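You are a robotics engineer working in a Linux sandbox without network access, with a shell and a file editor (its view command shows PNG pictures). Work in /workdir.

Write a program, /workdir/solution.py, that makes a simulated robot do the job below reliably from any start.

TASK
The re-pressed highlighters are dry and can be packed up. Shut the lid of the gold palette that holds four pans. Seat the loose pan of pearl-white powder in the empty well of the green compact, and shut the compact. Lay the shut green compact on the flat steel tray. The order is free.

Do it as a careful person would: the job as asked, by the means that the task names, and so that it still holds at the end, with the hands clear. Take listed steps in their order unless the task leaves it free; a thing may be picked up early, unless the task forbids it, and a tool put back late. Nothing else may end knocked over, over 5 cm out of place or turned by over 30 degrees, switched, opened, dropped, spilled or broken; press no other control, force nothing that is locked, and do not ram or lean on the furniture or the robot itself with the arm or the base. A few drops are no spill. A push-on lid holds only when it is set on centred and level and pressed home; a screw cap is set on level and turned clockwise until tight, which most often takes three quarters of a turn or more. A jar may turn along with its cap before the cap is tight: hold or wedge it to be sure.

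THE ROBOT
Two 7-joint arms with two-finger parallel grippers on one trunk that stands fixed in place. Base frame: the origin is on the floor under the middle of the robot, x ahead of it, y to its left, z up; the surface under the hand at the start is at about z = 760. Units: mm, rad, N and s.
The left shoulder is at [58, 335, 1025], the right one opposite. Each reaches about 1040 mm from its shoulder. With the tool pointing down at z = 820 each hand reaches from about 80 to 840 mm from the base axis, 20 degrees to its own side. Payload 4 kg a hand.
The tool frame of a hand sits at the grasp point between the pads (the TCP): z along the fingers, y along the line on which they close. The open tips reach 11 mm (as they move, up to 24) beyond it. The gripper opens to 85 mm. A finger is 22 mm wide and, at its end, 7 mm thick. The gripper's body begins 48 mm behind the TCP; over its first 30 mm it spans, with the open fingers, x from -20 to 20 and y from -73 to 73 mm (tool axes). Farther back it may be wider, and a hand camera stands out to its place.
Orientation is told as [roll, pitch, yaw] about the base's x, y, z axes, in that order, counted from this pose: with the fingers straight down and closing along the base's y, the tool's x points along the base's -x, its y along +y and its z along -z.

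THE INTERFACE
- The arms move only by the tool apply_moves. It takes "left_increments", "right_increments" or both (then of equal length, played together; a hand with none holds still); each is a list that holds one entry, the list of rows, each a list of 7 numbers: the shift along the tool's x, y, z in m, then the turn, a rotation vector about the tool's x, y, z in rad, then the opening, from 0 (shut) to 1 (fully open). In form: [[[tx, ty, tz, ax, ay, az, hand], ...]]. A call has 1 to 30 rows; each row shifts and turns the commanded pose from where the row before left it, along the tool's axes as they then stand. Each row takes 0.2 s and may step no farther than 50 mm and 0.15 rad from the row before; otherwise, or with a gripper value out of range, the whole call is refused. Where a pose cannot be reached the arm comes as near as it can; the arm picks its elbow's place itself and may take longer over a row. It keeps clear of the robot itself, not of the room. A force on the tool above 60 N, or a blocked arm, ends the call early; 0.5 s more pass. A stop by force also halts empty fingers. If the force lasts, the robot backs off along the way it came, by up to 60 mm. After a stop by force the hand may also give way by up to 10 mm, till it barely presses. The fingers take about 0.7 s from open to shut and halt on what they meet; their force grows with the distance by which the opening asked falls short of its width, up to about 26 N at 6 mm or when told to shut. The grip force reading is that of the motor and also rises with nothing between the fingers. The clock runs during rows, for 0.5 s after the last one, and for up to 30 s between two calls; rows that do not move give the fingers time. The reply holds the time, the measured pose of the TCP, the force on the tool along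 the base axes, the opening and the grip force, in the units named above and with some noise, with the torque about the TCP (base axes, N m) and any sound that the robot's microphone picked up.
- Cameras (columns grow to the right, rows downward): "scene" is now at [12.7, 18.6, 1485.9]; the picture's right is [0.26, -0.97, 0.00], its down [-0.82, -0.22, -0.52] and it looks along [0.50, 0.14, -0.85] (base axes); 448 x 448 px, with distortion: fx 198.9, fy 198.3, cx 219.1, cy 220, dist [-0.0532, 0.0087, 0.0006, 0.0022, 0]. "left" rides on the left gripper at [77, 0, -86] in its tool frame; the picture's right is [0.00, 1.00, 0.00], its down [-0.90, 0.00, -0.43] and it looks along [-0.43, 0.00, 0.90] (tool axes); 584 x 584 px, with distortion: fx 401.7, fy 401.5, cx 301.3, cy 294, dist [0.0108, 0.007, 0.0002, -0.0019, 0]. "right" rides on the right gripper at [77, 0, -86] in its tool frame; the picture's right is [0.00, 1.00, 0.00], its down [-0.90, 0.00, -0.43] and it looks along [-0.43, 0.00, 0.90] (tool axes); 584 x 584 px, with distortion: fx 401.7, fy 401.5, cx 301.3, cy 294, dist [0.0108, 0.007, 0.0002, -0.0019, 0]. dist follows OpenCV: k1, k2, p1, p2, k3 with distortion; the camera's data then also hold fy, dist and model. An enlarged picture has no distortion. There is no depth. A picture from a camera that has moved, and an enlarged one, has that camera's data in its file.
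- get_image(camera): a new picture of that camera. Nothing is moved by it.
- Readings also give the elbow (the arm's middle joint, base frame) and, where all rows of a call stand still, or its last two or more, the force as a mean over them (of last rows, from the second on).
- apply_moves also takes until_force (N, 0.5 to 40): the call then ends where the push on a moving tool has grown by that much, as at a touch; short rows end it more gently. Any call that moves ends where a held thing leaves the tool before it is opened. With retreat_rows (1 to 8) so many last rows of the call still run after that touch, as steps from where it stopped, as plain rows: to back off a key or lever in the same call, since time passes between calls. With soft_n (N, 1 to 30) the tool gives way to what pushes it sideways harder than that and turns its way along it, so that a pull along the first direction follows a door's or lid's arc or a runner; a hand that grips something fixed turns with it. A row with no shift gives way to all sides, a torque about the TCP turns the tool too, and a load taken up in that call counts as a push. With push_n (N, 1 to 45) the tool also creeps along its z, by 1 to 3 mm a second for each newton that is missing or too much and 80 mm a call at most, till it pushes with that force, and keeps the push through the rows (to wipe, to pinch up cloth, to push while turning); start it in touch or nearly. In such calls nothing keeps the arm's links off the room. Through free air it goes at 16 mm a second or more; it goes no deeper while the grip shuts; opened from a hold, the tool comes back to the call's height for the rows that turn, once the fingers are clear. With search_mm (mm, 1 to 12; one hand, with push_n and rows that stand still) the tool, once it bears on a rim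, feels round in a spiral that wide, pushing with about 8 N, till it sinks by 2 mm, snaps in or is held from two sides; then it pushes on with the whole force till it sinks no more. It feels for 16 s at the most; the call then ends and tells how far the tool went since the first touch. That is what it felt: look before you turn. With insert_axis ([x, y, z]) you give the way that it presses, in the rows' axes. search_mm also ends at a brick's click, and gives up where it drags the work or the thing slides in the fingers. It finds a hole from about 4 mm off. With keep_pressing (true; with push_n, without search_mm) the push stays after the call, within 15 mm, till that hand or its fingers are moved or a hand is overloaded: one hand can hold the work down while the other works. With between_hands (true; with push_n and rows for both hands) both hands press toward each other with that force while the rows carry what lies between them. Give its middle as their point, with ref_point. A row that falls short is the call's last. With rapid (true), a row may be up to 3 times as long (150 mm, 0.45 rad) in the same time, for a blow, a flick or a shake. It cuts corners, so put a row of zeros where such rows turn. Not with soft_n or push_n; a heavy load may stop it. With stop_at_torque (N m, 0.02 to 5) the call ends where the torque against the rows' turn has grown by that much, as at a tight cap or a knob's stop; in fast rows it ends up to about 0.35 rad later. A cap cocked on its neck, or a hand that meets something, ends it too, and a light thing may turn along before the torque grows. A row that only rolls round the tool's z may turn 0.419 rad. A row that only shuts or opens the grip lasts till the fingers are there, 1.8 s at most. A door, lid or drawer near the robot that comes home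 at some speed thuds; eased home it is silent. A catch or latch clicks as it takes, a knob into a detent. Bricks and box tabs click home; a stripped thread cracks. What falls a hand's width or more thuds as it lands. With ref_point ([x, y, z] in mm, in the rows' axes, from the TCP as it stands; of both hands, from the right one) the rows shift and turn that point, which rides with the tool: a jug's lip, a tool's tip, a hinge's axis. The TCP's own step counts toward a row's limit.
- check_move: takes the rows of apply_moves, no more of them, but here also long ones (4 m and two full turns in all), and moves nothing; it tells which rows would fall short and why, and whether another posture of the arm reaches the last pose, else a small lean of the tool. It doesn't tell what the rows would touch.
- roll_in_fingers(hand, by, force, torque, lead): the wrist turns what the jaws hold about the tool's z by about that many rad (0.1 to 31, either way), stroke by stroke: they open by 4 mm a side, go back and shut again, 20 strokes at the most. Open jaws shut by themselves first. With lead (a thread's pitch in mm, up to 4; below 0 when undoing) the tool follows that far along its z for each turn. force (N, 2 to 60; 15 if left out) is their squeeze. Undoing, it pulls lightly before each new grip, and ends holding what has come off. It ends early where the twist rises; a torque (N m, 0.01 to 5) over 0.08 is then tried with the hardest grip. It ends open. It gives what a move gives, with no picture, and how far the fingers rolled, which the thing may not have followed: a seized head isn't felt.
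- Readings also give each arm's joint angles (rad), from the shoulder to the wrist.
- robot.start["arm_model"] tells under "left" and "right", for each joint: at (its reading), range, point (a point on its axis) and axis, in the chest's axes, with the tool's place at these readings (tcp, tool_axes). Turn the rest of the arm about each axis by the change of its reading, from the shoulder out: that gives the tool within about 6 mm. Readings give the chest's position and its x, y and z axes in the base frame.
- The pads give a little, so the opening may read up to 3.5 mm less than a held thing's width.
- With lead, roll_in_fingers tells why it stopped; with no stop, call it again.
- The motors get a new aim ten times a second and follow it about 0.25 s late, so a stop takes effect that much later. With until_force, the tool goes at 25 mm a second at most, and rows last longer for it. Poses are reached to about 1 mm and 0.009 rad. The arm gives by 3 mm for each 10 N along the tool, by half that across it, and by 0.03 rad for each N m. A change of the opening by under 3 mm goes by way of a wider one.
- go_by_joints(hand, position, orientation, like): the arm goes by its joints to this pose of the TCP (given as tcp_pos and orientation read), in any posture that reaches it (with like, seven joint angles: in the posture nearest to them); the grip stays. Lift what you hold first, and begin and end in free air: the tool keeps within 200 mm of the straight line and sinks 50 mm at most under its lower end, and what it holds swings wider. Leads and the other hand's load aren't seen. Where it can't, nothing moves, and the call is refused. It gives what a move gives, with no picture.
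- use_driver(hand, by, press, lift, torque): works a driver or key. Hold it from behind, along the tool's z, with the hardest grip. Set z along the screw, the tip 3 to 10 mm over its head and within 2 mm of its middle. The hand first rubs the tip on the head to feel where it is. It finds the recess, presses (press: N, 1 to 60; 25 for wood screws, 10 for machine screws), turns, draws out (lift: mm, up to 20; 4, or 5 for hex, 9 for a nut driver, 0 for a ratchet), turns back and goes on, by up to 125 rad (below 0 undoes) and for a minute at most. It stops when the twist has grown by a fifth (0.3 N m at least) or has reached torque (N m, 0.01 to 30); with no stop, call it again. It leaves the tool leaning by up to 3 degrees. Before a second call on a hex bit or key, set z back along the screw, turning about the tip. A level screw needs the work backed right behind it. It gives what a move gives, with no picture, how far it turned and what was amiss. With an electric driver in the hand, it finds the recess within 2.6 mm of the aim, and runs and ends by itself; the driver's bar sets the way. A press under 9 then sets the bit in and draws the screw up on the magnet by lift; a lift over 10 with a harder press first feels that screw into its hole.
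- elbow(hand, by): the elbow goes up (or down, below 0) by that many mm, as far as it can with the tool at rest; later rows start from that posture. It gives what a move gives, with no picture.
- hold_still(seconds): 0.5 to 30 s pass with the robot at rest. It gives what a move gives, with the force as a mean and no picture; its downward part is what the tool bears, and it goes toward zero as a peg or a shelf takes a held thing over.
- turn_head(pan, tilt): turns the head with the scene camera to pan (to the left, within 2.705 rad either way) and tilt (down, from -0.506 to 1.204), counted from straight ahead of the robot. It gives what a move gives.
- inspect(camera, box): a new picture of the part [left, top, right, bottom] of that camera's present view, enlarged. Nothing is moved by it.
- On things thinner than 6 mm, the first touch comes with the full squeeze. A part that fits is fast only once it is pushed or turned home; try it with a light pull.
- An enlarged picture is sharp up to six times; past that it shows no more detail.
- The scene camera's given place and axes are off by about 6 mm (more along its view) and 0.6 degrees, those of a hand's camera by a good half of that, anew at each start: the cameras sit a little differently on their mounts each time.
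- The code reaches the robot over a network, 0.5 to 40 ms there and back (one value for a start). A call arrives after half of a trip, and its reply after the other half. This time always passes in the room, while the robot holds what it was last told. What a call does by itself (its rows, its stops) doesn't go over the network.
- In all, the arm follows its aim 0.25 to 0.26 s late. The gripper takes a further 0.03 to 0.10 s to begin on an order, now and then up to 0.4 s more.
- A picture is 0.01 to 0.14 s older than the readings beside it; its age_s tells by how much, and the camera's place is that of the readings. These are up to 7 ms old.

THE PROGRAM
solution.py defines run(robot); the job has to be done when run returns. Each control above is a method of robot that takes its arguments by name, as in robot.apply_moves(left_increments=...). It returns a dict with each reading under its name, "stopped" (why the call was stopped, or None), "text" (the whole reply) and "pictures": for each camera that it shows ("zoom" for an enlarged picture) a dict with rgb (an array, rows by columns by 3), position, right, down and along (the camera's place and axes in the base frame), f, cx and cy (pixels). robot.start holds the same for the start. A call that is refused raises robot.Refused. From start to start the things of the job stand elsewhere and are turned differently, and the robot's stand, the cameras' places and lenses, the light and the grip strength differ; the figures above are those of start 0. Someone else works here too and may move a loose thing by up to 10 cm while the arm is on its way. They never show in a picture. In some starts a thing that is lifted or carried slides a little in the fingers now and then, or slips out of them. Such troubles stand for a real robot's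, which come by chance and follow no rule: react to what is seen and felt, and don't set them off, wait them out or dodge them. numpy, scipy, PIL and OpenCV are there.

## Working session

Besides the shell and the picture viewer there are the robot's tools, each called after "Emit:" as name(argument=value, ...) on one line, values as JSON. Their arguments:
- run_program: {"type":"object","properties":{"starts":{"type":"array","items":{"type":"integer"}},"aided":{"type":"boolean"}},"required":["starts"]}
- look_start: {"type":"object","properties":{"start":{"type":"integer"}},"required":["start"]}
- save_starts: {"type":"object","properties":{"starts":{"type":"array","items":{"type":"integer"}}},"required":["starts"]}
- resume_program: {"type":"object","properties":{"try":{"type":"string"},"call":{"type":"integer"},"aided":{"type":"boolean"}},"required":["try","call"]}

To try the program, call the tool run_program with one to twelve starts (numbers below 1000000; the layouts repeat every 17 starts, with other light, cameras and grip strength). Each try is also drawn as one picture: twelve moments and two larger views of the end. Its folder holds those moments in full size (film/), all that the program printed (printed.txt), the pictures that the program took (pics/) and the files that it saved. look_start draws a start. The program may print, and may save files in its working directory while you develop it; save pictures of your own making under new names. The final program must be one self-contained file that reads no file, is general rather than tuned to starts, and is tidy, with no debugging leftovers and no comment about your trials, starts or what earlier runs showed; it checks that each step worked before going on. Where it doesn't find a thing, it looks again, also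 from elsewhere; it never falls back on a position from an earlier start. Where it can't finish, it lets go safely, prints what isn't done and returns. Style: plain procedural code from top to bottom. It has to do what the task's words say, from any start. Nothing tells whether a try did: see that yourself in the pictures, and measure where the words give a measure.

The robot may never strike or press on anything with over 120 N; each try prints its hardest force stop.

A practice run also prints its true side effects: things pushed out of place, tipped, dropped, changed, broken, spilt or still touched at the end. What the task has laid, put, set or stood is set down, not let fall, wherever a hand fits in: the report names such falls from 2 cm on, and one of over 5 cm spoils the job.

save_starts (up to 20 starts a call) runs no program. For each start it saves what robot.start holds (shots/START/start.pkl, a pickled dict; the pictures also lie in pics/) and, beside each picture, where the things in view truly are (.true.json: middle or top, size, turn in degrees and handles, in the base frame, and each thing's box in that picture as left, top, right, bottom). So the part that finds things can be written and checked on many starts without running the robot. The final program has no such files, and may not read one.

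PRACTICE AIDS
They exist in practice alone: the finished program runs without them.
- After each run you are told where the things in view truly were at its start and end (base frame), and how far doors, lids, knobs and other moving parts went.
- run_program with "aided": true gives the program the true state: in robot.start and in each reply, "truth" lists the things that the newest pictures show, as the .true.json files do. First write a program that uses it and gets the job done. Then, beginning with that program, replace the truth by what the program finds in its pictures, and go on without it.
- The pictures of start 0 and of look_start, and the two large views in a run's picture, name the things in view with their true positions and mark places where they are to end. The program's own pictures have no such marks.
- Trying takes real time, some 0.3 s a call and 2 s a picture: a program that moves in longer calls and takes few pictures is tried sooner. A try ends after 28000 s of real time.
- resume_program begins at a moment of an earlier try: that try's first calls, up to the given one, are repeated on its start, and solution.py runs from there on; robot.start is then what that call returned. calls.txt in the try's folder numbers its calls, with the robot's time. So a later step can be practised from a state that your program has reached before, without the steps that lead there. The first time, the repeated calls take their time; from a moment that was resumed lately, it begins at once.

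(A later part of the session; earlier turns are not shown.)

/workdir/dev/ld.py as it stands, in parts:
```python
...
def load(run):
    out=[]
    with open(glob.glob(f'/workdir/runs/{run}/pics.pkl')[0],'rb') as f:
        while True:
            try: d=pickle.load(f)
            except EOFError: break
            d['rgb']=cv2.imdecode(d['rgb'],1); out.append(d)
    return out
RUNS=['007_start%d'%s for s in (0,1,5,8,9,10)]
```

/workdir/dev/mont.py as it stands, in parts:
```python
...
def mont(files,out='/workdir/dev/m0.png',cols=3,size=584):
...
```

```bash
cd /workdir; ls; ls dev; cat dev/p0_head.py; cat dev/p1_vis.py
```

```text
dev
pics
runs
shots
solution.py
start0
cmp.sh
e2.py
e3.py
e4.py
kin.py
ld.py
ld2.py
lib0.py
lib1.py
m0.png
m1.png
mont.py
p0_head.py
p1_vis.py
t1.py
t2.py
t3.py
tr.py
v0.py
"""Packs up the highlighters: shuts the gold palette, seats the pearl pan in the green
compact, shuts the compact and lays it on the steel tray.

Lengths are in mm, angles in rad, places in the base frame. A thing's place is an array
(x, y, z of its foot, yaw). In its own frame y runs along its long side and x points at
its hinge, so a hand with the same yaw closes along the long side and has its camera in
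front of the lid.
"""
import cv2
import numpy as np
from scipy.optimize import least_squares
from scipy.spatial.transform import Rotation

TABLE = 760.0
UP = np.array([0.0, 0.0, 1.0])
SIDE = {"left": 1, "right": -1}
OPEN = 85.3

# size: the body's x, y, z. hinge: its x and z. lid: its length and thickness.
# foot: how far above the table the thing stands. sure: the score that counts as found.
THINGS = {
    "pan": {"size": (28, 49, 4), "foot": 0, "sure": 0.6},
    "tray": {"size": (110, 170, 8), "foot": 0, "sure": 0.6},
    "compact": {"size": (50, 72, 8), "foot": 0, "sure": 0.55,
                "hinge": (26.5, 8), "lid": (51.5, 5.2), "open": 1.92},
    "palette": {"size": (66, 127, 8), "foot": 5, "sure": 0.5,
                "hinge": (33, 8), "lid": (66, 5.5), "open": 1.83},
}

ARM = {}      # each arm's geometry
NOW = {}      # the newest readings, and the sounds heard
AIM = {}      # each hand's commanded position, axes and opening
TINT = {}     # the colour of the bare table in each camera
MOUNT = {}    # each hand camera's shift and turn on its mount
WHERE = {}    # where each thing was last seen
LID = {}      # each lid's angle when it was last seen
MAP = {}      # the head camera's plan of the table


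# ---------------------------------------------------------------- geometry

def turn(vector):
    return cv2.Rodrigues(np.asarray(vector, float))[0]


def wrap(angle):
    return (angle + np.pi) % (2 * np.pi) - np.pi


def heading(yaw):
    return np.array([np.cos(yaw), np.sin(yaw), 0.0])


def downward(yaw, lean=0.0, toward=0.0):
    """Tool axes with the fingers down, their tips swung by lean in the direction toward."""
    return turn(heading(toward - np.pi / 2) * lean) @ turn(UP * yaw) @ np.diag([-1.0, 1.0, -1.0])


def to_world(place, points):
    return np.asarray(points, float) @ turn(UP * place[3]).T + place[:3]


def to_local(place, points):
    return (np.asarray(points, float) - place[:3]) @ turn(UP * place[3])


def distance(a, b):
    return float(np.hypot(a[0] - b[0], a[1] - b[1]))


def corners(xs, ys, zs):
    return np.array([[x, y, z] for x in xs for y in ys for z in zs], float)


def on_lid(name, angle, points):
    """Points given as (from the hinge, along it, out of the inner face) in the thing's frame."""
    x, z = THINGS[name]["hinge"]
    c, s = np.cos(angle), np.sin(angle)
    return np.asarray(points, float) @ np.array([[-c, 0, s], [0, 1, 0], [s, 0, c]]) + [x, 0, z]


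def tip_reach(gap):
    """How far the fingertips stand out beyond the TCP at this opening."""
    return np.sqrt(57.15 ** 2 - (gap / 2 - 6.4) ** 2) - 33.0


# ---------------------------------------------------------------- finding things in pictures

def project(picture, points):
    q = (np.asarray(points, float) - picture["position"]) @ picture["axes"]
    depth = np.maximum(q[..., 2], 1.0)
    x, y = q[..., 0] / depth, q[..., 1] / depth
    k1, k2, p1, p2, k3 = picture.get("dist", np.zeros(5))
    r = np.minimum(x * x + y * y, 4.0)
    bend = 1 + r * (k1 + r * (k2 + r * k3))
    u = x * bend + 2 * p1 * x * y + p2 * (r + 2 * x * x)
    v = y * bend + p1 * (r + 2 * y * y) + 2 * p2 * x * y
    return np.stack([picture["f"] * u + picture["cx"],
                     picture.get("fy", picture["f"]) * v + picture["cy"]], -1)


def remounted(picture, mount):
    """The picture with its camera shifted and turned, in its own axes, by mount."""
    return dict(picture, position=picture["position"] + picture["axes"] @ mount[:3],
                axes=picture["axes"] @ turn(mount[3:]))


def sample(image, uv):
    uv = np.clip(uv, -1e4, 1e4).astype(np.float32)
    return cv2.remap(image, uv[..., 0], uv[..., 1], cv2.INTER_LINEAR, borderMode=cv2.BORDER_REPLICATE)


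def visible(picture, points):
    """Which points lie in the picture, hidden neither by the fingers nor by what they hold."""
    uv = project(picture, points)
    seen = (uv > 1).all(-1) & (uv < np.array(picture["rgb"].shape[1::-1]) - 2).all(-1)
    if "tool" in picture:
        position, axes = picture["tool"]
        eye = (picture["position"] - position) @ axes
        ray = (points - picture["position"]) @ axes
        tips = eye + ray * ((tip_reach(picture["gap"]) - eye[2]) / np.maximum(ray[..., 2:], 1.0))
        x, y = tips[..., 0], abs(tips[..., 1])
        y_at_pads = y * np.minimum(1.0, (eye[0] + 11) / np.maximum(eye[0] - x, 1.0))
        seen &= (x > 12.5) | ((y_at_pads < picture["gap"] / 2 - 0.5) & (x > -65))
    if "held" in picture:
        cover = np.zeros(picture["rgb"].shape[:2], np.uint8)
        cv2.fillConvexPoly(cover, cv2.convexHull(project(picture, picture["held"]).astype(np.int32)), 1)
        seen &= sample(cover, uv.reshape(len(uv), -1, 2)).reshape(seen.shape) == 0
    return seen


def shades(rgb, tint):
    """Brightness, green over red and blue over green, as logarithms; the table's colour is zero."""
    light = np.log(rgb.astype(np.float32) + 6)
    return (light.mean(-1), light[..., 1] - light[..., 0] - np.float32(tint[0]),
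            light[..., 2] - light[..., 1] - np.float32(tint[1]))


def plan_view(pictures, middle, half, scale, z=TABLE + 4):
    """Pictures from one camera place, laid flat on the level z: rows run along x, columns along y."""
    origin = np.asarray(middle[:2], float) - half
    counts = (2 * np.broadcast_to(half, 2) / scale).astype(int)
    x, y = np.meshgrid(origin[0] + scale * np.arange(counts[0]),
                       origin[1] + scale * np.arange(counts[1]), indexing="ij")
    points = np.stack([x, y, np.full_like(x, z)], -1)
    rgb, seen = np.zeros(points.shape, np.uint8), np.zeros(x.shape, bool)
    for picture in pictures:
        shown = visible(picture, points)
        rgb[shown] = sample(cv2.GaussianBlur(picture["rgb"], (0, 0), 0.7), project(picture, points))[shown]
        seen |= shown
    bright, cool, blue = shades(rgb, TINT.get(pictures[0]["camera"], (0, 0)))
    bare = seen & (abs(cool) < 0.07) & (abs(blue) < 0.06)
    if seen.any():
        bright -= np.median(bright[bare if bare.sum() > 0.05 * seen.sum() else seen])
    return {"origin": origin, "scale": scale, "z": z, "eye": pictures[0]["position"],
            "seen": seen, "bare": bare, "bright": bright, "cool": cool, "blue": blue}


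def learn_tint(pictures):
    """Takes the table's colour from the strip of it that lies in front of the robot."""
    TINT.pop(pictures[0]["camera"], None)
    view = plan_view(pictures, (530, 0), np.array([100, 600]), 3)
    warm = view["seen"] & (view["cool"] < -0.08)
    if warm.sum() > 300:
        TINT[pictures[0]["camera"]] = (np.median(view["cool"][warm]), np.median(view["blue"][warm]))


def ramp(values, zero, one):
    return np.clip((values - zero) / (one - zero), 0, 1)


def likeness(view, name):
    """How much each spot of a plan view has the thing's colour: 1 yes, -1 no, 0 unseen."""
    bright, cool, blue = view["bright"], view["cool"], view["blue"]
    if name == "compact":
        like = ramp(cool - 0.1 * np.maximum(bright, 0), 0.21, 0.31) * ramp(blue, -0.15, -0.05)
    elif name == "pan":
        like = ramp(cool, 0.03, 0.09) * ramp(cool, 0.34, 0.27) * ramp(bright, 0.05, 0.25) * ramp(blue, -0.02, 0.02)
    elif name == "tray":
        like = ramp(cool, 0.06, 0.12) * ramp(blue, 0.02, 0.07) * ramp(blue, 0.45, 0.3) * ramp(bright, -0.7, -0.3)
        like *= 1 - 0.6 * ramp(cool - blue, 0.12, 0.17) * ramp(bright, 0.55, 0.4)
    else:
        like = ramp(blue, 0.0, -0.07) * ramp(cool, 0.33, 0.23)
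    return ((2 * like - 1) * view["seen"]).astype(np.float32)


def stencil(view, name, place, lid, half):
    """The thing's silhouette on the plan as weights: inside +, a band round it -, the mirror 0."""
    thing, eye, scale = THINGS[name], view["eye"], view["scale"]
    depth, width, height = thing["size"]

    def filled(points):
        p = to_world(place, points)
        flat = eye[:2] + (p[:, :2] - eye[:2]) * (eye[2] - view["z"]) / (eye[2] - p[:, 2:])
        cells = ((flat - place[:2]) / scale + half)[:, ::-1]
        mask = np.zeros((2 * half + 1, 2 * half + 1), np.uint8)
        return cv2.fillConvexPoly(mask, cv2.convexHull((cells * 16).astype(np.int32)), 1, shift=4)

    body = filled(corners((-depth / 2, depth / 2), (-width / 2, width / 2), (0, height)))
    whole, mirror = body, 0
    if "lid" in thing:
        length, thick = thing["lid"]
        whole = body | filled(on_lid(name, lid, corners((1, length), (-width / 2, width / 2), (0, thick))))
        foot, outward = to_world(place, on_lid(name, lid, [[0, 0, 0], [0, 0, 1]]))
        if (eye - foot) @ (outward - foot) < 0:
            mirror = filled(on_lid(name, lid, corners((4, length - 4), (3 - width / 2, width / 2 - 3), (0,))))
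    inside = whole & (1 - mirror)
    reach = int(round(7 / scale))
    band = cv2.dilate(whole, cv2.getStructuringElement(cv2.MORPH_ELLIPSE, (2 * reach + 1,) * 2)) - whole
    return (inside / max(inside.sum(), 1) - band / max(band.sum(), 1)).astype(np.float32) / 2


def best_match(view, like, name, place, yaws, lids, reach):
    """The best (score, place, lid angle) within reach of a place, among these yaws and lid angles."""
    scale = view["scale"]
    half = int((np.hypot(*THINGS[name]["size"][:2]) / 2 + (85 if "lid" in THINGS[name] else 15)) / scale)
    slack = int(np.ceil(reach / scale))
    cell = np.round((place[:2] - view["origin"]) / scale)
    shift = np.float32([[1, 0, half + slack - cell[1]], [0, 1, half + slack - cell[0]]])
    patch = cv2.warpAffine(like, shift, (2 * (half + slack) + 1,) * 2, flags=cv2.INTER_NEAREST)
    best = (-1.0, place, lids[0])
    for lid in lids:
        for yaw in yaws:
            weights = stencil(view, name, np.r_[place[:3], yaw], lid, half)
            _, score, _, (column, row) = cv2.minMaxLoc(cv2.matchTemplate(patch, weights, cv2.TM_CCORR))
            if score > best[0]:
                xy = view["origin"] + (cell + (row - slack, column - slack)) * scale
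                best = (score, np.r_[xy, place[2], wrap(yaw)], lid)
    return best


def detect(view, name, lids=None):
    """Searches a plan view for a thing and gives the best (score, place, lid angle)."""
    thing, scale = THINGS[name], view["scale"]
    lids = lids or ((thing["open"], 1.1, 0.0) if "lid" in thing else (0.0,))
    like = likeness(view, name)
    size = np.sqrt(thing["size"][0] * thing["size"][1])
    mass = np.maximum(like, 0)
    peaks = (cv2.blur(mass, (int(0.8 * size / scale),) * 2)
             - 0.8 * cv2.blur(mass, (int(2.2 * size / scale),) * 2))
    yaws = np.arange(0, (2 if "lid" in thing else 1) * np.pi - 0.01, np.pi / 15)
    best = (-1.0, None, 0.0)
    for _ in range(8 if name == "pan" else 3):
        _, strength, _, (column, row) = cv2.minMaxLoc(peaks)
        if strength < 0.1:
            break
        cv2.circle(peaks, (column, row), int(size / scale), 0, -1)
        seed = np.r_[view["origin"] + np.array([row, column]) * scale, TABLE + thing["foot"], 0]
        for lid in lids:
            found = best_match(view, like, name, seed, yaws, (lid,), 0.7 * size)
            if found[0] < max(0.25, best[0] - 0.2):
                continue
            for step in (0.07, 0.025):
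                _, place, lid = found
                near_lids = lid + step * np.array([0, -4, -2, 2, 4]) if lid > 0 else (0.0,)
                found = best_match(view, like, name, place, place[3] + step * np.arange(-2, 3), near_lids, 10)
            best = max(best, found, key=lambda match: match[0])
    return best
```

```bash
cd /workdir; for f in ld2.py ld.py t3.py tr.py mont.py lib0.py lib1.py kin.py; do echo "#### $f"; cat dev/$f; done
```

```text
#### ld2.py
from ld import *
import time
exec(open('/workdir/dev/p0_head.py').read()+open('/workdir/dev/p1_vis.py').read())
def conv(p):
    p=dict(p); p['axes']=np.array([p['right'],p['down'],p['along']]).T; p['camera']=p['hand']
    if 'tcp' in p: p['tool']=p['tcp']
    return p
NM={'pan':'pearl highlighter pan','tray':'drying tray','compact':'powder compact','palette':'highlighter palette'}
def true_place(T,n):
    if n=='palette':
        pv=T['palette lid']['pivot']; return np.array([pv[0]-1.5,pv[1]+33,765,np.radians(-87)])
    t=T[NM[n]]; return np.array([*t['centre'][:2],760,wrap(np.radians(t['yaw']+90))])
def err(n,pl,T):
    if pl is None: return None
    t=true_place(T,n); d=pl-t; d[3]=np.degrees(wrap(d[3]) if n in('compact','palette') else wrap(2*d[3])/2)
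    return np.round(d[[0,1,3]],1)
#### ld.py
import pickle,cv2,glob,numpy as np
from mont import mont
np.set_printoptions(precision=2,suppress=True,linewidth=170)
def load(run):
    out=[]
    with open(glob.glob(f'/workdir/runs/{run}/pics.pkl')[0],'rb') as f:
        while True:
            try: d=pickle.load(f)
            except EOFError: break
            d['rgb']=cv2.imdecode(d['rgb'],1); out.append(d)
    return out
RUNS=['007_start%d'%s for s in (0,1,5,8,9,10)]
#### t3.py
from ld2 import *
for r in RUNS:
    P=[conv(p) for p in load(r)]; T=P[-1]['truth']
    sc=[p for p in P if p['camera']=='scene']; learn_tint(sc)
    v=plan_view(sc,(640,0),np.array([340,700]),2.0)
    print(r)
    for n in THINGS:
        t0=time.time(); s,pl,lid=detect(v,n); print('  scene',n,round(s,2),err(n,pl,T),round(lid,2),round(time.time()-t0,1),end=';')
    print()
    learn_tint([[p for p in P if p['tag']=='tray'][0]]); learn_tint([[p for p in P if p['tag']=='comp high'][0]])
    for p in P:
        n={'pal':'palette','tra':'tray','com':'compact','pan':'pan'}.get(p['tag'][:3])
        if n and 'dist' in p:
            v=plan_view([p],true_place(T,n),220,1.5)
            t0=time.time(); s,pl,lid=detect(v,n); print('  ',p['tag'],round(s,2),err(n,pl,T),round(lid,2),round(time.time()-t0,1),end=';')
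    print()
#### tr.py
import json,pickle
def truth(s):
    T={}
    for c in ('scene','left','right'):
        for t in json.load(open(f'/workdir/shots/{s}/pics/000_{c}.true.json'))['things']:
            n=t['name']
            if n=='drying tray' and 'top' in t: n='tray top'
            T.setdefault(n,t)
    return T
def start(s): return pickle.load(open(f'/workdir/shots/{s}/start.pkl','rb'))
#### mont.py
import sys
from PIL import Image, ImageDraw
def mont(files,out='/workdir/dev/m0.png',cols=3,size=584):
    n=len(files); rows=(n+cols-1)//cols
    im=Image.new('RGB',(size*min(cols,n),size*rows))
    for i,f in enumerate(files):
        a=(Image.open(f) if isinstance(f,str) else Image.fromarray(f)).convert('RGB')
        a=a.resize((size,int(size*a.height/a.width)),Image.LANCZOS)
        if isinstance(f,str): ImageDraw.Draw(a).text((3,3),'/'.join(f.split('/')[-3:]),fill=(255,255,0))
        im.paste(a,(i%cols*size,i//cols*size))
    im.save(out)
if __name__=='__main__':
    a=sys.argv[1:]; cols=3; size=584
    while a[0].startswith('-'):
        if a[0]=='-c': cols=int(a[1])
        if a[0]=='-s': size=int(a[1])
        a=a[2:]
    mont(a,cols=cols,size=size)
#### lib0.py
import numpy as np, cv2, pickle, time
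from scipy.spatial.transform import Rotation as Rot
R0=np.diag([-1.,1.,-1.])
S={}
def rz(a): return Rot.from_rotvec([0,0,a]).as_matrix()
def down(yaw,pitch=0,roll=0): return Rot.from_euler('xyz',[roll,pitch,yaw]).as_matrix()@R0
def ori(R): return Rot.from_matrix(R@R0).as_euler('xyz').tolist()
def note(r):
    for k,v in r.items():
        if k!='pictures': S[k]=v
    for t in r.get('truth',[]) or []:
        n=t['name']
        if n=='drying tray' and 'top' in t: n='tray top'
        if n=='compact lid' and 'T' in S and n in S['T'] and np.linalg.norm(np.array(t['centre'])-S['T'].get('powder compact',t)['centre'])>90 and abs(t['now'])<1 and t['centre'][0]>800: continue
        S.setdefault('T',{})[n]=t
    return r
def pose(h):
    o=S[h+'_orientation']; return np.array(S[h+'_tcp_pos'],float), down(o[2],o[1],o[0])
G={'left':1.,'right':1.}
def rows_to(p0,Ra,p1,Rb,g,step=30,astep=0.12):
    rv=Rot.from_matrix(Ra.T@Rb).as_rotvec()
    n=int(max(1,np.ceil(np.linalg.norm(p1-p0)/step),np.ceil(np.linalg.norm(rv)/astep)))
    rows=[];R=Ra
    for i in range(n):
        rows.append([*(R.T@(p1-p0)/n/1000),*(rv/n),g]); R=R@Rot.from_rotvec(rv/n).as_matrix()
    return [[float(x) for x in r] for r in rows]
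def move(robot,h,p,R=None,g=None,step=30,**kw):
    p0,Ra=pose(h)
    if R is None: R=Ra
    if g is not None: G[h]=g
    rows=rows_to(p0,Ra,np.array(p,float),R,G[h],step)
    for i in range(0,len(rows),30):
        r=note(robot.apply_moves(**{h+'_increments':[rows[i:i+30]]},**kw))
        if r['stopped']: break
    return r
def grip(robot,h,g,n=1):
    G[h]=g
    return note(robot.apply_moves(**{h+'_increments':[[[0,0,0,0,0,0,g]]*n]}))
def show(h,tag=''):
    print(tag,'t',S['t'],S[h+'_tcp_pos'],S[h+'_orientation'],'F',S[h+'_ft_force'],'gap',S[h+'_finger_gap'],S[h+'_grasp_force'],'q',S[h+'_joint angles'],'stop',S['stopped'])
PICS=[]
def snap(robot,h,tag,box=None):
    r=note(robot.get_image(camera=h) if box is None else robot.inspect(camera=h,box=box))
    k=h if box is None else 'zoom'
    d=dict(r['pictures'][k]); d['tag']=tag; d['hand']=h
    if h!='scene': d['tcp']=pose(h); d['gap']=S[h+'_finger_gap']
    d['truth']=dict(S.get('T',{}))
    d['rgb']=cv2.imencode('.png',d['rgb'])[1]; pickle.dump(d,open('pics.pkl','ab'))
    return r
#### lib1.py
CMD={}
def ext(gap): return np.sqrt(57.15**2-(gap/2-6.4)**2)-33.0
def sync(h): CMD[h]=pose(h)
def path(robot,h,pts,g=None,step=30,astep=0.12,**kw):
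    if g is not None: G[h]=g/85.3
    p,R=CMD[h]; rows=[]
    for p1,R1 in pts:
        if R1 is None: R1=R
        p1=np.array(p1,float); rows+=rows_to(p,R,p1,R1,G[h],step,astep); p,R=p1,R1
    for i in range(0,len(rows),30):
        r=note(robot.apply_moves(**{h+'_increments':[rows[i:i+30]]},**kw))
        if r['stopped']: break
    CMD[h]=(p,R)
    if r['stopped'] or np.linalg.norm(pose(h)[0]-p)>4: sync(h)
    if 'sound' in r['text'] or 'click' in r['text'] or 'thud' in r['text']: print('   SOUND',[l for l in r['text'].split('\n') if 'sound' in l or 'click' in l or 'thud' in l],[k for k in r if 'sound' in k or 'hear' in k])
    return r
def go(robot,h,p,R=None,g=None,**kw): return path(robot,h,[(p,R)],g,**kw)
def jump(robot,h,p,R,like=None):
    p=np.array(p,float)
    if like is None: like=postures(h,p,R)[0][0]
    r=note(robot.go_by_joints(hand=h,position=p.tolist(),orientation=ori(R),like=[float(x) for x in like])); sync(h)
    return r
def tshow(*names):
    for n in names:
        t=S['T'].get(n); print('     T',n,{k:t[k] for k in ('centre','yaw','tilt','now','foot_top_z') if k in t})
#### kin.py
from scipy.optimize import least_squares
ARM={}
def read_arms(start):
    for h in ('left','right'):
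        m=start['arm_model'][h]; C=np.array(start['chest axes']).T; o=np.array(start['chest position'])
        ARM[h]=dict(at=np.array(m['at']),lo=np.array(m['range'])[:,0],hi=np.array(m['range'])[:,1],
            point=np.array(m['point'])@C.T+o,axis=np.array(m['axis'])@C.T,tcp=C@np.array(m['tcp'])+o,R=C@np.array(m['tool_axes']).T)
def turn(v): return cv2.Rodrigues(np.asarray(v,float))[0]
def forward(h,q):
    a=ARM[h]; R=np.eye(3); t=np.zeros(3); P=[];A=[]
    for i in range(7):
        P.append(R@a['point'][i]+t); A.append(R@a['axis'][i])
        Q=turn(a['axis'][i]/np.linalg.norm(a['axis'][i])*(q[i]-a['at'][i]))
        t=t+R@(a['point'][i]-Q@a['point'][i]); R=R@Q
    return R@a['tcp']+t,R@a['R'],np.array(P),np.array(A)
def solve(h,p,R,q,n=60):
    """Joint angles for a pose, near q, elbow up and away from the joints' ends. Returns (q, cost)."""
    a=ARM[h]; q=np.array(q,float)
    for k in range(n):
        t,Q,P,A=forward(h,q)
        e=np.r_[(p-t)/300,Rot.from_matrix(R@Q.T).as_rotvec()]
        J=np.vstack([np.cross(A,t-P).T/300,A.T])
        over=np.maximum(0,q-(a['hi']-0.45))+np.minimum(0,q-(a['lo']+0.45))
        g=-over*1.0; g[2]-=0.08*q[2]
        W=np.diag(0.05+np.array([0,0,0.08,0,0,0,0])+(over!=0)*1.0)
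        dq=np.linalg.solve(J.T@J*1e3+W,J.T@e*1e3+g)
        dq*=min(1,0.4/max(1e-9,abs(dq).max()))
        q=q+dq
        if abs(dq).max()<2e-3: break
    t,Q,P,A=forward(h,q)
    err=np.linalg.norm(p-t)+300*Rot.from_matrix(R@Q.T).magnitude()
    return q,(min((a['hi']-q).min(),(q-a['lo']).min()) if err<2 else -1-err/100)
def postures(h,p,R):
    sh=ARM[h]['point'][1]; az=np.arctan2(p[1]-sh[1],p[0]-sh[0])
    seed=np.array([0,0.7,0,1.5,0,0.9,0.]); t,Q,_,A=forward(h,seed)
    seed[0]=(az-np.arctan2(t[1]-sh[1],t[0]-sh[0]))*A[0][2]
    t,Q,_,A=forward(h,seed)
    r=Rot.from_matrix(R@Q.T).as_quat(); q7=(2*np.arctan2(r[:3]@A[6],r[3])+np.pi)%(2*np.pi)-np.pi
    out=[]
    for v in (q7,q7-np.sign(q7)*2*np.pi):
        if abs(v)<3.9:
            seed[6]=v; out.append(solve(h,p,R,seed))
    return sorted(out,key=lambda s:-s[1])
```

```bash
cd /workdir; for f in e2.py e3.py e4.py; do echo "#### $f"; cat dev/$f; done; ls runs
```

```text
#### e2.py
def run(robot):
    note(robot.start); read_arms(robot.start); T=S['T']; h='right'; sync('left'); sync('right')
    pan=np.array(T['pearl highlighter pan']['centre']); c=np.array(T['powder compact']['centre'])
    cy=np.radians(T['powder compact']['yaw'])+np.pi/2; py=np.radians(T['pearl highlighter pan']['yaw'])+np.pi/2
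    if np.cos(py-cy)<0: py+=np.pi
    jump(robot,'left',[400,400,1000],down(-1.0)); show('left','park')
    jump(robot,h,[pan[0],pan[1],900],down(py)); show(h,'over pan')
    go(robot,h,[pan[0],pan[1],830],down(py),62); show(h,'830'); snap(robot,h,'pan'); snap(robot,h,'panz',[170,180,430,440])
    go(robot,h,[pan[0],pan[1],790],down(py)); show(h,'790')
    go(robot,h,[pan[0],pan[1],770],down(py),step=1,until_force=2); show(h,'touch')
    zt=S[h+'_tcp_pos'][2]-ext(S[h+'_finger_gap']); print('table',zt)
    go(robot,h,[pan[0],pan[1],zt+ext(48)+1.3],down(py)); show(h,'up')
    grip(robot,h,44/85.3,2); show(h,'grip'); snap(robot,h,'held',[190,260,410,480]); tshow('pearl highlighter pan')
    z=zt+ext(48)+18
    go(robot,h,[pan[0],pan[1],z],step=5); show(h,'lift'); snap(robot,h,'held',[190,260,410,480]); tshow('pearl highlighter pan')
    u=np.array([np.cos(cy),np.sin(cy),0]); c2=np.array([c[0],c[1],z])
    w=np.array([u[1],-u[0],0]); path(robot,h,[(c2+u*100+w*130,down(cy)),(c2-u*70+w*130,None),(c2-u*70,None),(c2-u*40,None)],step=15); show(h,'front'); snap(robot,h,'front',[170,240,430,500]); tshow('pearl highlighter pan')
    go(robot,h,c2,step=10); show(h,'over'); snap(robot,h,'over',[170,220,430,480]); tshow('pearl highlighter pan')
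    for d in []:
        p0=pose(h)[0]; go(robot,h,CMD[h][0]+[d[0],d[1],0]); print(d,np.round(pose(h)[0]-p0,1),np.round(pose(h)[0]-CMD[h][0],1),S[h+'_orientation'])
    go(robot,h,c2-[0,0,7],step=3); show(h,'low'); snap(robot,h,'low',[170,220,430,480])
    go(robot,h,c2-[0,0,15],step=0.5,until_force=2); show(h,'down'); snap(robot,h,'down',[170,220,430,480]); tshow('pearl highlighter pan')
    grip(robot,h,58/85.3,2); show(h,'open'); 
    go(robot,h,c2+[0,0,20],step=10); snap(robot,h,'placed',[170,200,430,460]); tshow('pearl highlighter pan','powder compact')
    go(robot,h,[c[0],c[1],860],None,20)
    hinge=np.array([c[0],c[1],768])+u*26.5; up=np.array([0,0,1.])
    def arc(th,r): return hinge+r*(-u*np.cos(th)+up*np.sin(th))+up*ext(20)
    path(robot,h,[(hinge+u*45+up*92,None),(hinge+u*45+up*(38+ext(20)),None)])
    for th in (125,110,95,80,65,50,35):
        go(robot,h,arc(np.radians(th),44),step=4); show(h,'arc %d'%th); snap(robot,h,'arc'); tshow('compact lid','powder compact')
    p=hinge-u*38+up*ext(20)
    go(robot,h,p+up*14,step=3); show(h,'pre'); snap(robot,h,'arc'); tshow('compact lid','powder compact')
    for f in (2,5,10):
        r=go(robot,h,p-up*2,step=0.5,until_force=f); show(h,'press %g'%f); snap(robot,h,'arc'); tshow('compact lid','powder compact')
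    go(robot,h,[c[0],c[1],840],None,85); snap(robot,h,'shut',[170,160,430,420]); tshow('compact lid','powder compact','pearl highlighter pan')
#### e3.py
def run(robot):
    import pickle
    note(robot.start); print(robot.start.keys()); h='right'; sync('left'); sync('right'); G[h]=58/85.3
    if 'arm_model' in robot.start: read_arms(robot.start)
    snap(robot,h,'x'); T=S['T']
    c=np.array([568.,-203,764]); cy=np.radians(175+90); u=np.array([np.cos(cy),np.sin(cy),0]); up=np.array([0,0,1.]); w=np.cross(up,u)
    hinge=np.array([c[0],c[1],768])+u*26.5
    def lidpose(th,lean,r):
        # th lid angle; lean: top of the tool toward the front
        d=-u*np.cos(th)+up*np.sin(th); n=u*np.sin(th)+up*np.cos(th)
        R=turn(-w*lean)@down(cy)
        return hinge+d*r+n*2.6-R[:,2]*(ext(72)-9),R
    th=np.radians(110)
    p,R=lidpose(th,-0.35,44)
    path(robot,h,[([c[0],c[1],860],None),(p-R[:,2]*50,R)],85.3); show(h,'pre'); snap(robot,h,'pre')
    go(robot,h,p,R,step=10); show(h,'at'); snap(robot,h,'at')
    grip(robot,h,66/85.3,2); show(h,'grip'); snap(robot,h,'grip'); tshow('compact lid','powder compact')
    for a in (10,20,30,40,50):
        a=np.radians(a); p,R=lidpose(th-a,-0.35+a,44); go(robot,h,p,R,astep=0.06); show(h,'turn'); snap(robot,h,'turn'); tshow('compact lid','powder compact')
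    grip(robot,h,1,2); go(robot,h,p-R[:,2]*45,R); snap(robot,h,'let go'); tshow('compact lid','powder compact')
    go(robot,h,[c[0],c[1],850],down(cy),20)
    def arc(th,r): return hinge+r*(-u*np.cos(th)+up*np.sin(th))+up*(ext(20)+6)+u*11
    for th in (70,55,40,25,12):
        go(robot,h,arc(np.radians(th),46),step=3); show(h,'arc %d'%th); snap(robot,h,'arc'); tshow('compact lid','powder compact')
    p=hinge-u*36+up*ext(20)
    go(robot,h,p+up*10,step=3); show(h,'pre'); snap(robot,h,'arc'); tshow('compact lid','powder compact')
    for z in (8,7,6,5,4,3,2):
        r=go(robot,h,p+up*z,step=0.5); show(h,'press %g'%z); snap(robot,h,'arc'); tshow('compact lid','powder compact')
    print(r['text'])
    go(robot,h,[c[0],c[1],840],None,85); snap(robot,h,'shut',[170,160,430,420]); tshow('compact lid','powder compact','pearl highlighter pan')
    go(robot,h,[500,-300,950])
    h='left'; pv=np.array([789.,24,773]); ax=np.array([1,0.052,0]); f=np.array([-0.052,1,0])
    R=turn([0,-0.55,0])@down(np.pi+0.052)
    if ARM: jump(robot,h,pv+f*30+up*120-ax*20,R)
    else: note(robot.go_by_joints(hand=h,position=(pv+f*30+up*120-ax*20).tolist(),orientation=ori(R),like=[0.4,1.1,0,1,0.4,0.6,-0.6])); sync(h)
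    show(h,'pal'); snap(robot,h,'pal'); snap(robot,h,'palz',[140,100,460,420])
    def parc(th,r): return pv-ax*15+r*(f*np.cos(th)+up*np.sin(th))-R[:,2]*24+up*6
    path(robot,h,[(parc(np.radians(130),56)+up*50,R),(parc(np.radians(130),56),R)],0,step=15)
    for th in (115,100,85,70,55,40,25,15,11,9,7,6,5,4):
        go(robot,h,parc(np.radians(th),56),step=3); show(h,'arc %d'%th); snap(robot,h,'arc'); tshow('palette lid','highlighter palette')
    go(robot,h,pv+f*30+up*120-ax*20,None,85); snap(robot,h,'palz',[140,100,460,420]); tshow('palette lid','highlighter palette')
#### e4.py
def zoom_at(robot,h,tag,p,half):
    tp,R=pose(h); q=R.T@(np.array(p)-tp)-[77,0,-86]; z=q@[-0.43,0,0.903]
    u=292+400*q[1]/z; v=292+400*(q@[-0.903,0,-0.43])/z; s=min(290,max(50,400*half/z))
    u=np.clip(u,s,584-s); v=np.clip(v,s,584-s)
    snap(robot,h,tag,[int(u-s),int(v-s),int(u-s)+int(2*s),int(v-s)+int(2*s)])
def run(robot):
    note(robot.start); read_arms(robot.start); T=S['T']; sync('left'); sync('right')
    for h,s in (('left',1),('right',-1)):
        p=np.array([330,s*600,1000.]); az=np.arctan2(p[1]-s*335,p[0]-58); q7=S[h+'_joint angles'][6]
        jump(robot,h,p,down(az-np.pi+np.sign(q7)*1.6))
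        snap(robot,h,'park')
    note(robot.turn_head(pan=0.,tilt=0.92)); snap(robot,'scene','scene')
    for b in ([60,140,190,270],[160,140,290,270],[260,140,390,270]): snap(robot,'scene','scenez',b)
    h='left'; pv=np.array(T['palette lid']['pivot']); up=np.array([0,0,1.])
    R=turn([0,-0.6,0])@down(np.pi)
    jump(robot,h,pv+[-70,30,170],R); snap(robot,h,'pal high')
    go(robot,h,pv+[-45,30,105],R); snap(robot,h,'pal low'); zoom_at(robot,h,'palz',pv+[0,25,10],105)
    c=np.array(T['drying tray']['centre']); az=np.arctan2(c[1]-335,c[0]-58)
    jump(robot,h,c+[0,0,190],down(az+1.5)); snap(robot,h,'tray')
    go(robot,h,c+[0,0,120],down(az+2.3)); snap(robot,h,'tray')
    jump(robot,h,[330,600,1000.],down(2.5))
    h='right'
    c=np.array(T['powder compact']['centre']); cy=np.radians(T['powder compact']['yaw'])+np.pi/2
    jump(robot,h,c+[0,0,180],down(cy)); snap(robot,h,'comp high')
    go(robot,h,c+[0,0,95]); snap(robot,h,'comp low'); zoom_at(robot,h,'compz',c,60)
    s=-np.sign(S[h+'_joint angles'][6])
    for a,z in ((1.0,95),(2.0,110)):
        go(robot,h,c+[0,0,z],down(cy+s*a)); snap(robot,h,'comp side'); zoom_at(robot,h,'compz',c,60)
    c=np.array(T['pearl highlighter pan']['centre']); py=np.radians(T['pearl highlighter pan']['yaw'])+np.pi/2
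    az=np.arctan2(c[1]+335,c[0]-58)
    if np.cos(py-az)>0: py+=np.pi
    go(robot,h,pose(h)[0]+up*60)
    jump(robot,h,c+[0,0,180],down(py)); snap(robot,h,'pan high')
    go(robot,h,c+[0,0,95]); snap(robot,h,'pan low'); zoom_at(robot,h,'panz',c,40)
    snap(robot,h,'fingL',[60,330,220,490]); snap(robot,h,'fingR',[380,330,540,490])
    s=-np.sign(S[h+'_joint angles'][6])
    go(robot,h,c+[0,0,95],down(py+s*1.6)); zoom_at(robot,h,'panz',c,40)
    go(robot,h,c+[0,0,95],down(py+s*3.0)); zoom_at(robot,h,'panz',c,40)
002_start1
003_start3
004_start2
005_start2
006_start2
007_start0
007_start1
007_start10
007_start5
007_start8
007_start9
```

```bash
cd /workdir/dev; cat > v1.py <<'E'
from ld2 import *
ims=[]
for r in RUNS[:3]:
    P=load(r)
    ims+=[[p for p in P if p['tag']==t][0]['rgb'] for t in ('comp low','compz','panz')]
mont(ims,cols=3,size=584)
E
python3 v1.py; ls ../runs/005_start2 ../runs/006_start2; python3 -c "
import pickle
P=pickle.load(open('/workdir/runs/005_start2/pics.pkl','rb'))
print([p['tag'] for p in P])
P=pickle.load(open('/workdir/runs/006_start2/pics.pkl','rb'))
print([p['tag'] for p in P])
"
```

```text
../runs/005_start2:
calls.txt
film
film.png
pics
pics.pkl
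printed.txt
solution.py

../runs/006_start2:
calls.txt
film
film.png
pics
pics.pkl
printed.txt
solution.py
['pan', 'panz', 'held', 'held', 'front', 'over', 'low', 'down', 'placed', 'arc', 'arc', 'arc', 'arc', 'arc', 'arc', 'arc', 'arc', 'arc', 'arc', 'arc', 'shut']
['x', 'pre', 'at', 'grip', 'turn', 'turn', 'turn', 'turn', 'turn', 'let go', 'arc', 'arc', 'arc', 'arc', 'arc', 'arc', 'arc', 'arc', 'arc', 'arc', 'arc', 'arc', 'arc', 'shut', 'pal', 'palz', 'arc', 'arc', 'arc', 'arc', 'arc', 'arc', 'arc', 'arc', 'arc', 'arc', 'arc', 'arc', 'arc', 'arc', 'palz']
```

View /workdir/dev/m0.png

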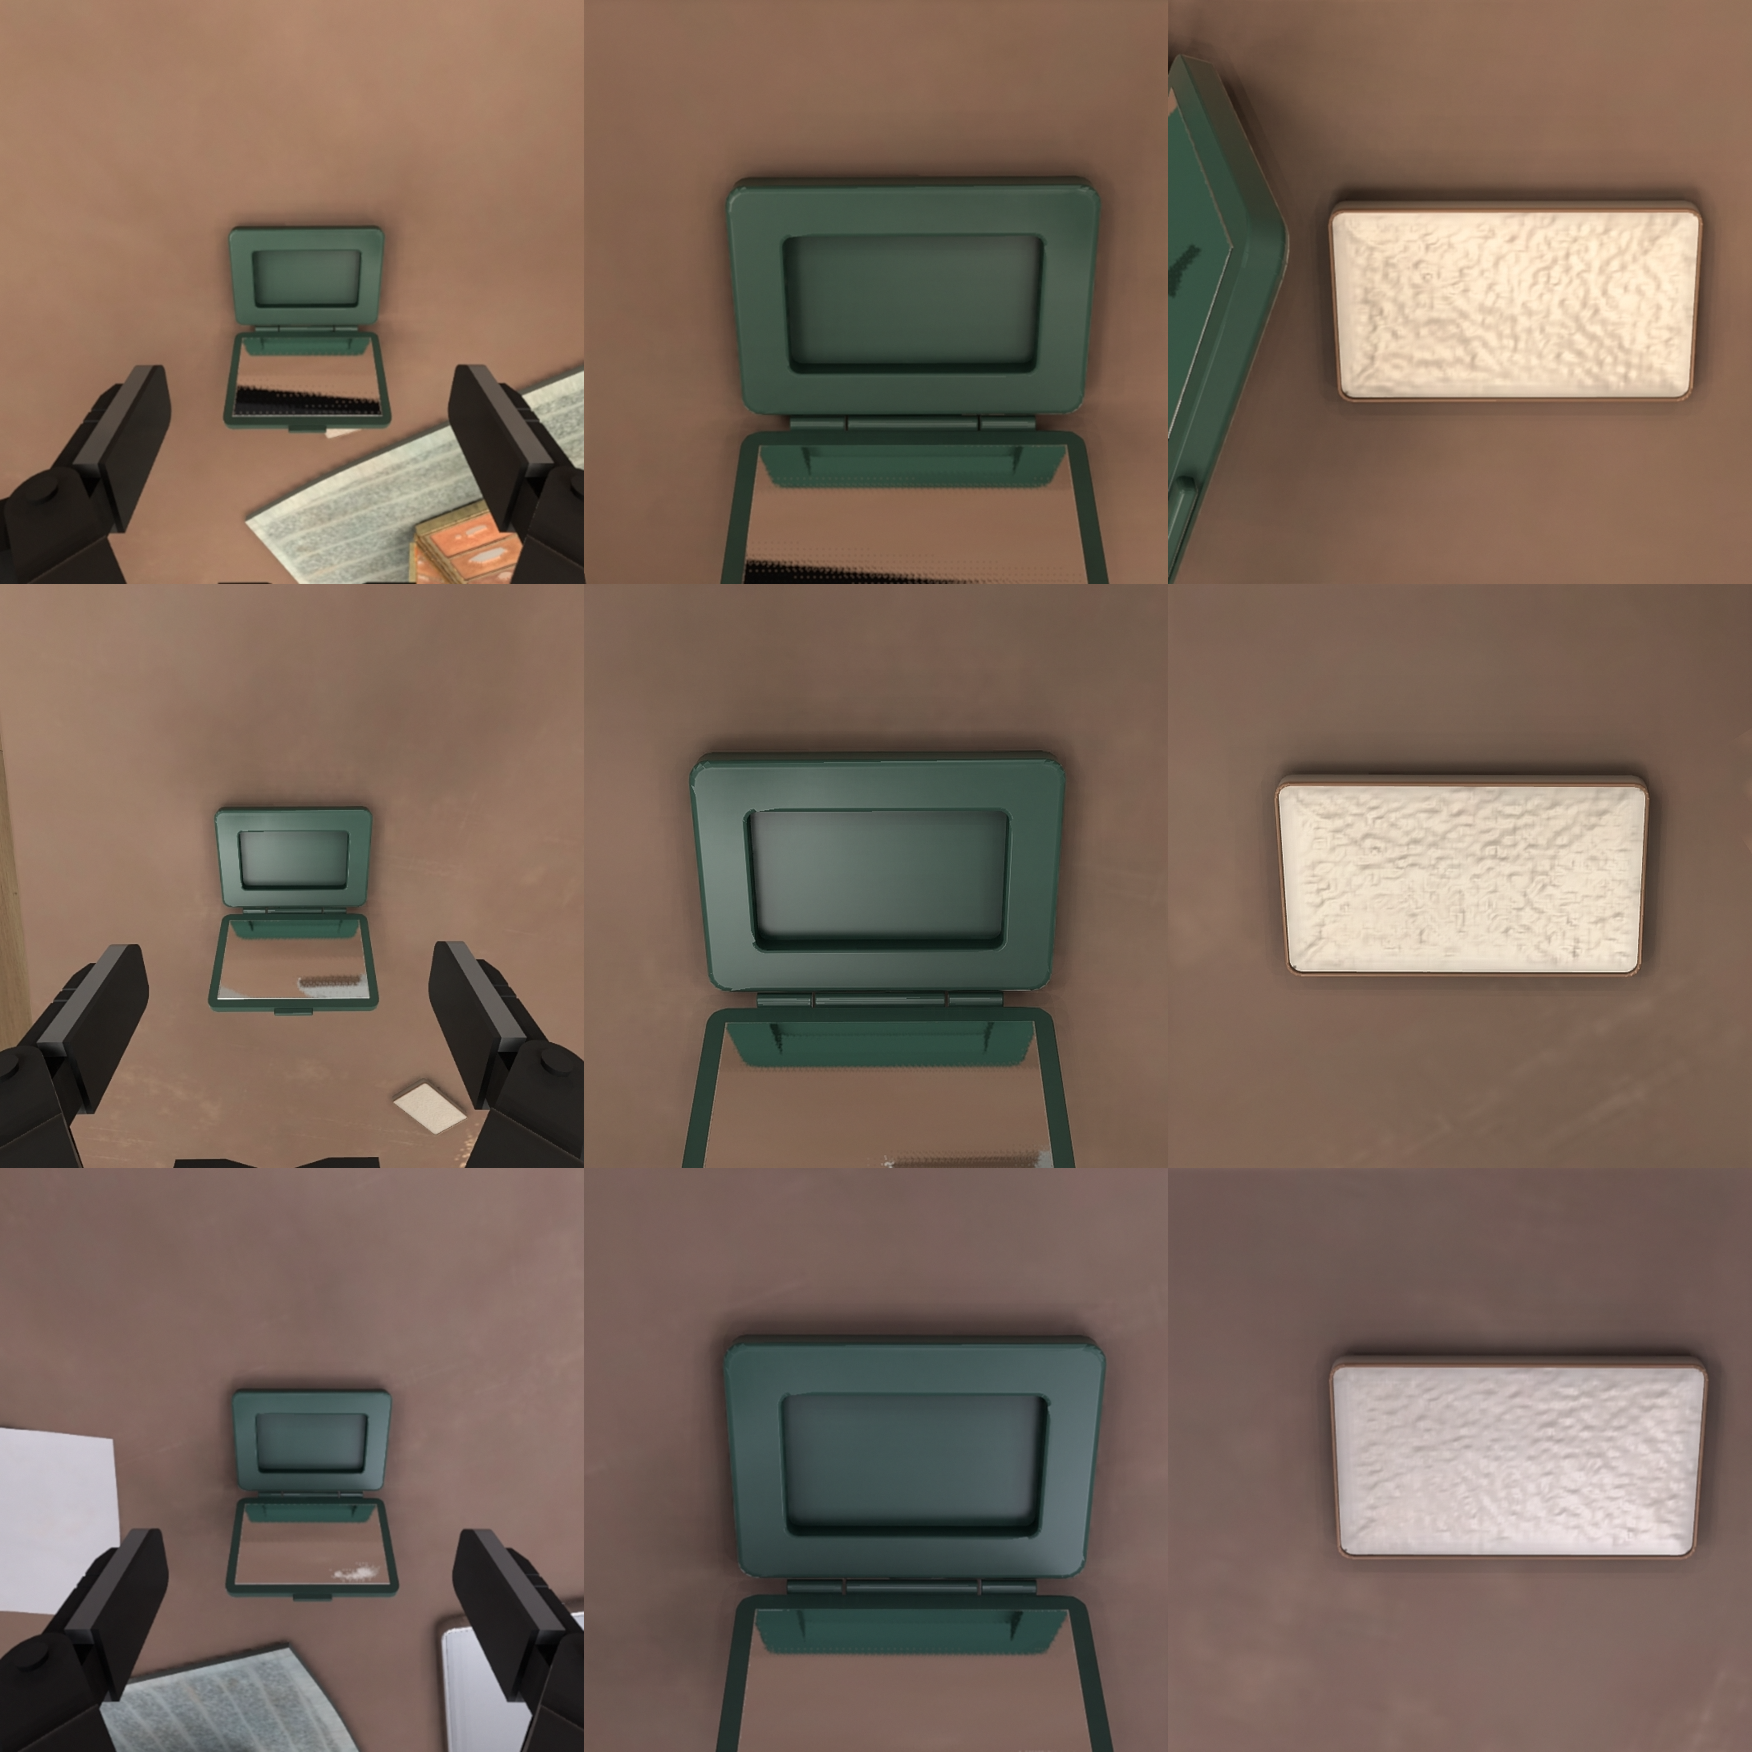

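```bash
cd /workdir/dev; cat > v1.py <<'E'
from ld2 import *
P=pickle.load(open('/workdir/runs/005_start2/pics.pkl','rb'))
ims=[p['rgb'] for p in P if p['tag'] in ('held','front','over','low','down','placed')][1:]
P=pickle.load(open('/workdir/runs/006_start2/pics.pkl','rb'))
ims+=[p['rgb'] for p in P if p['tag'] in ('let go','shut')]
ims+=[[p for p in load(RUNS[1]) if p['tag']=='fingL'][0]['rgb']]
mont(ims,cols=3,size=500)
E
python3 v1.py
```

```text
(no output)
```

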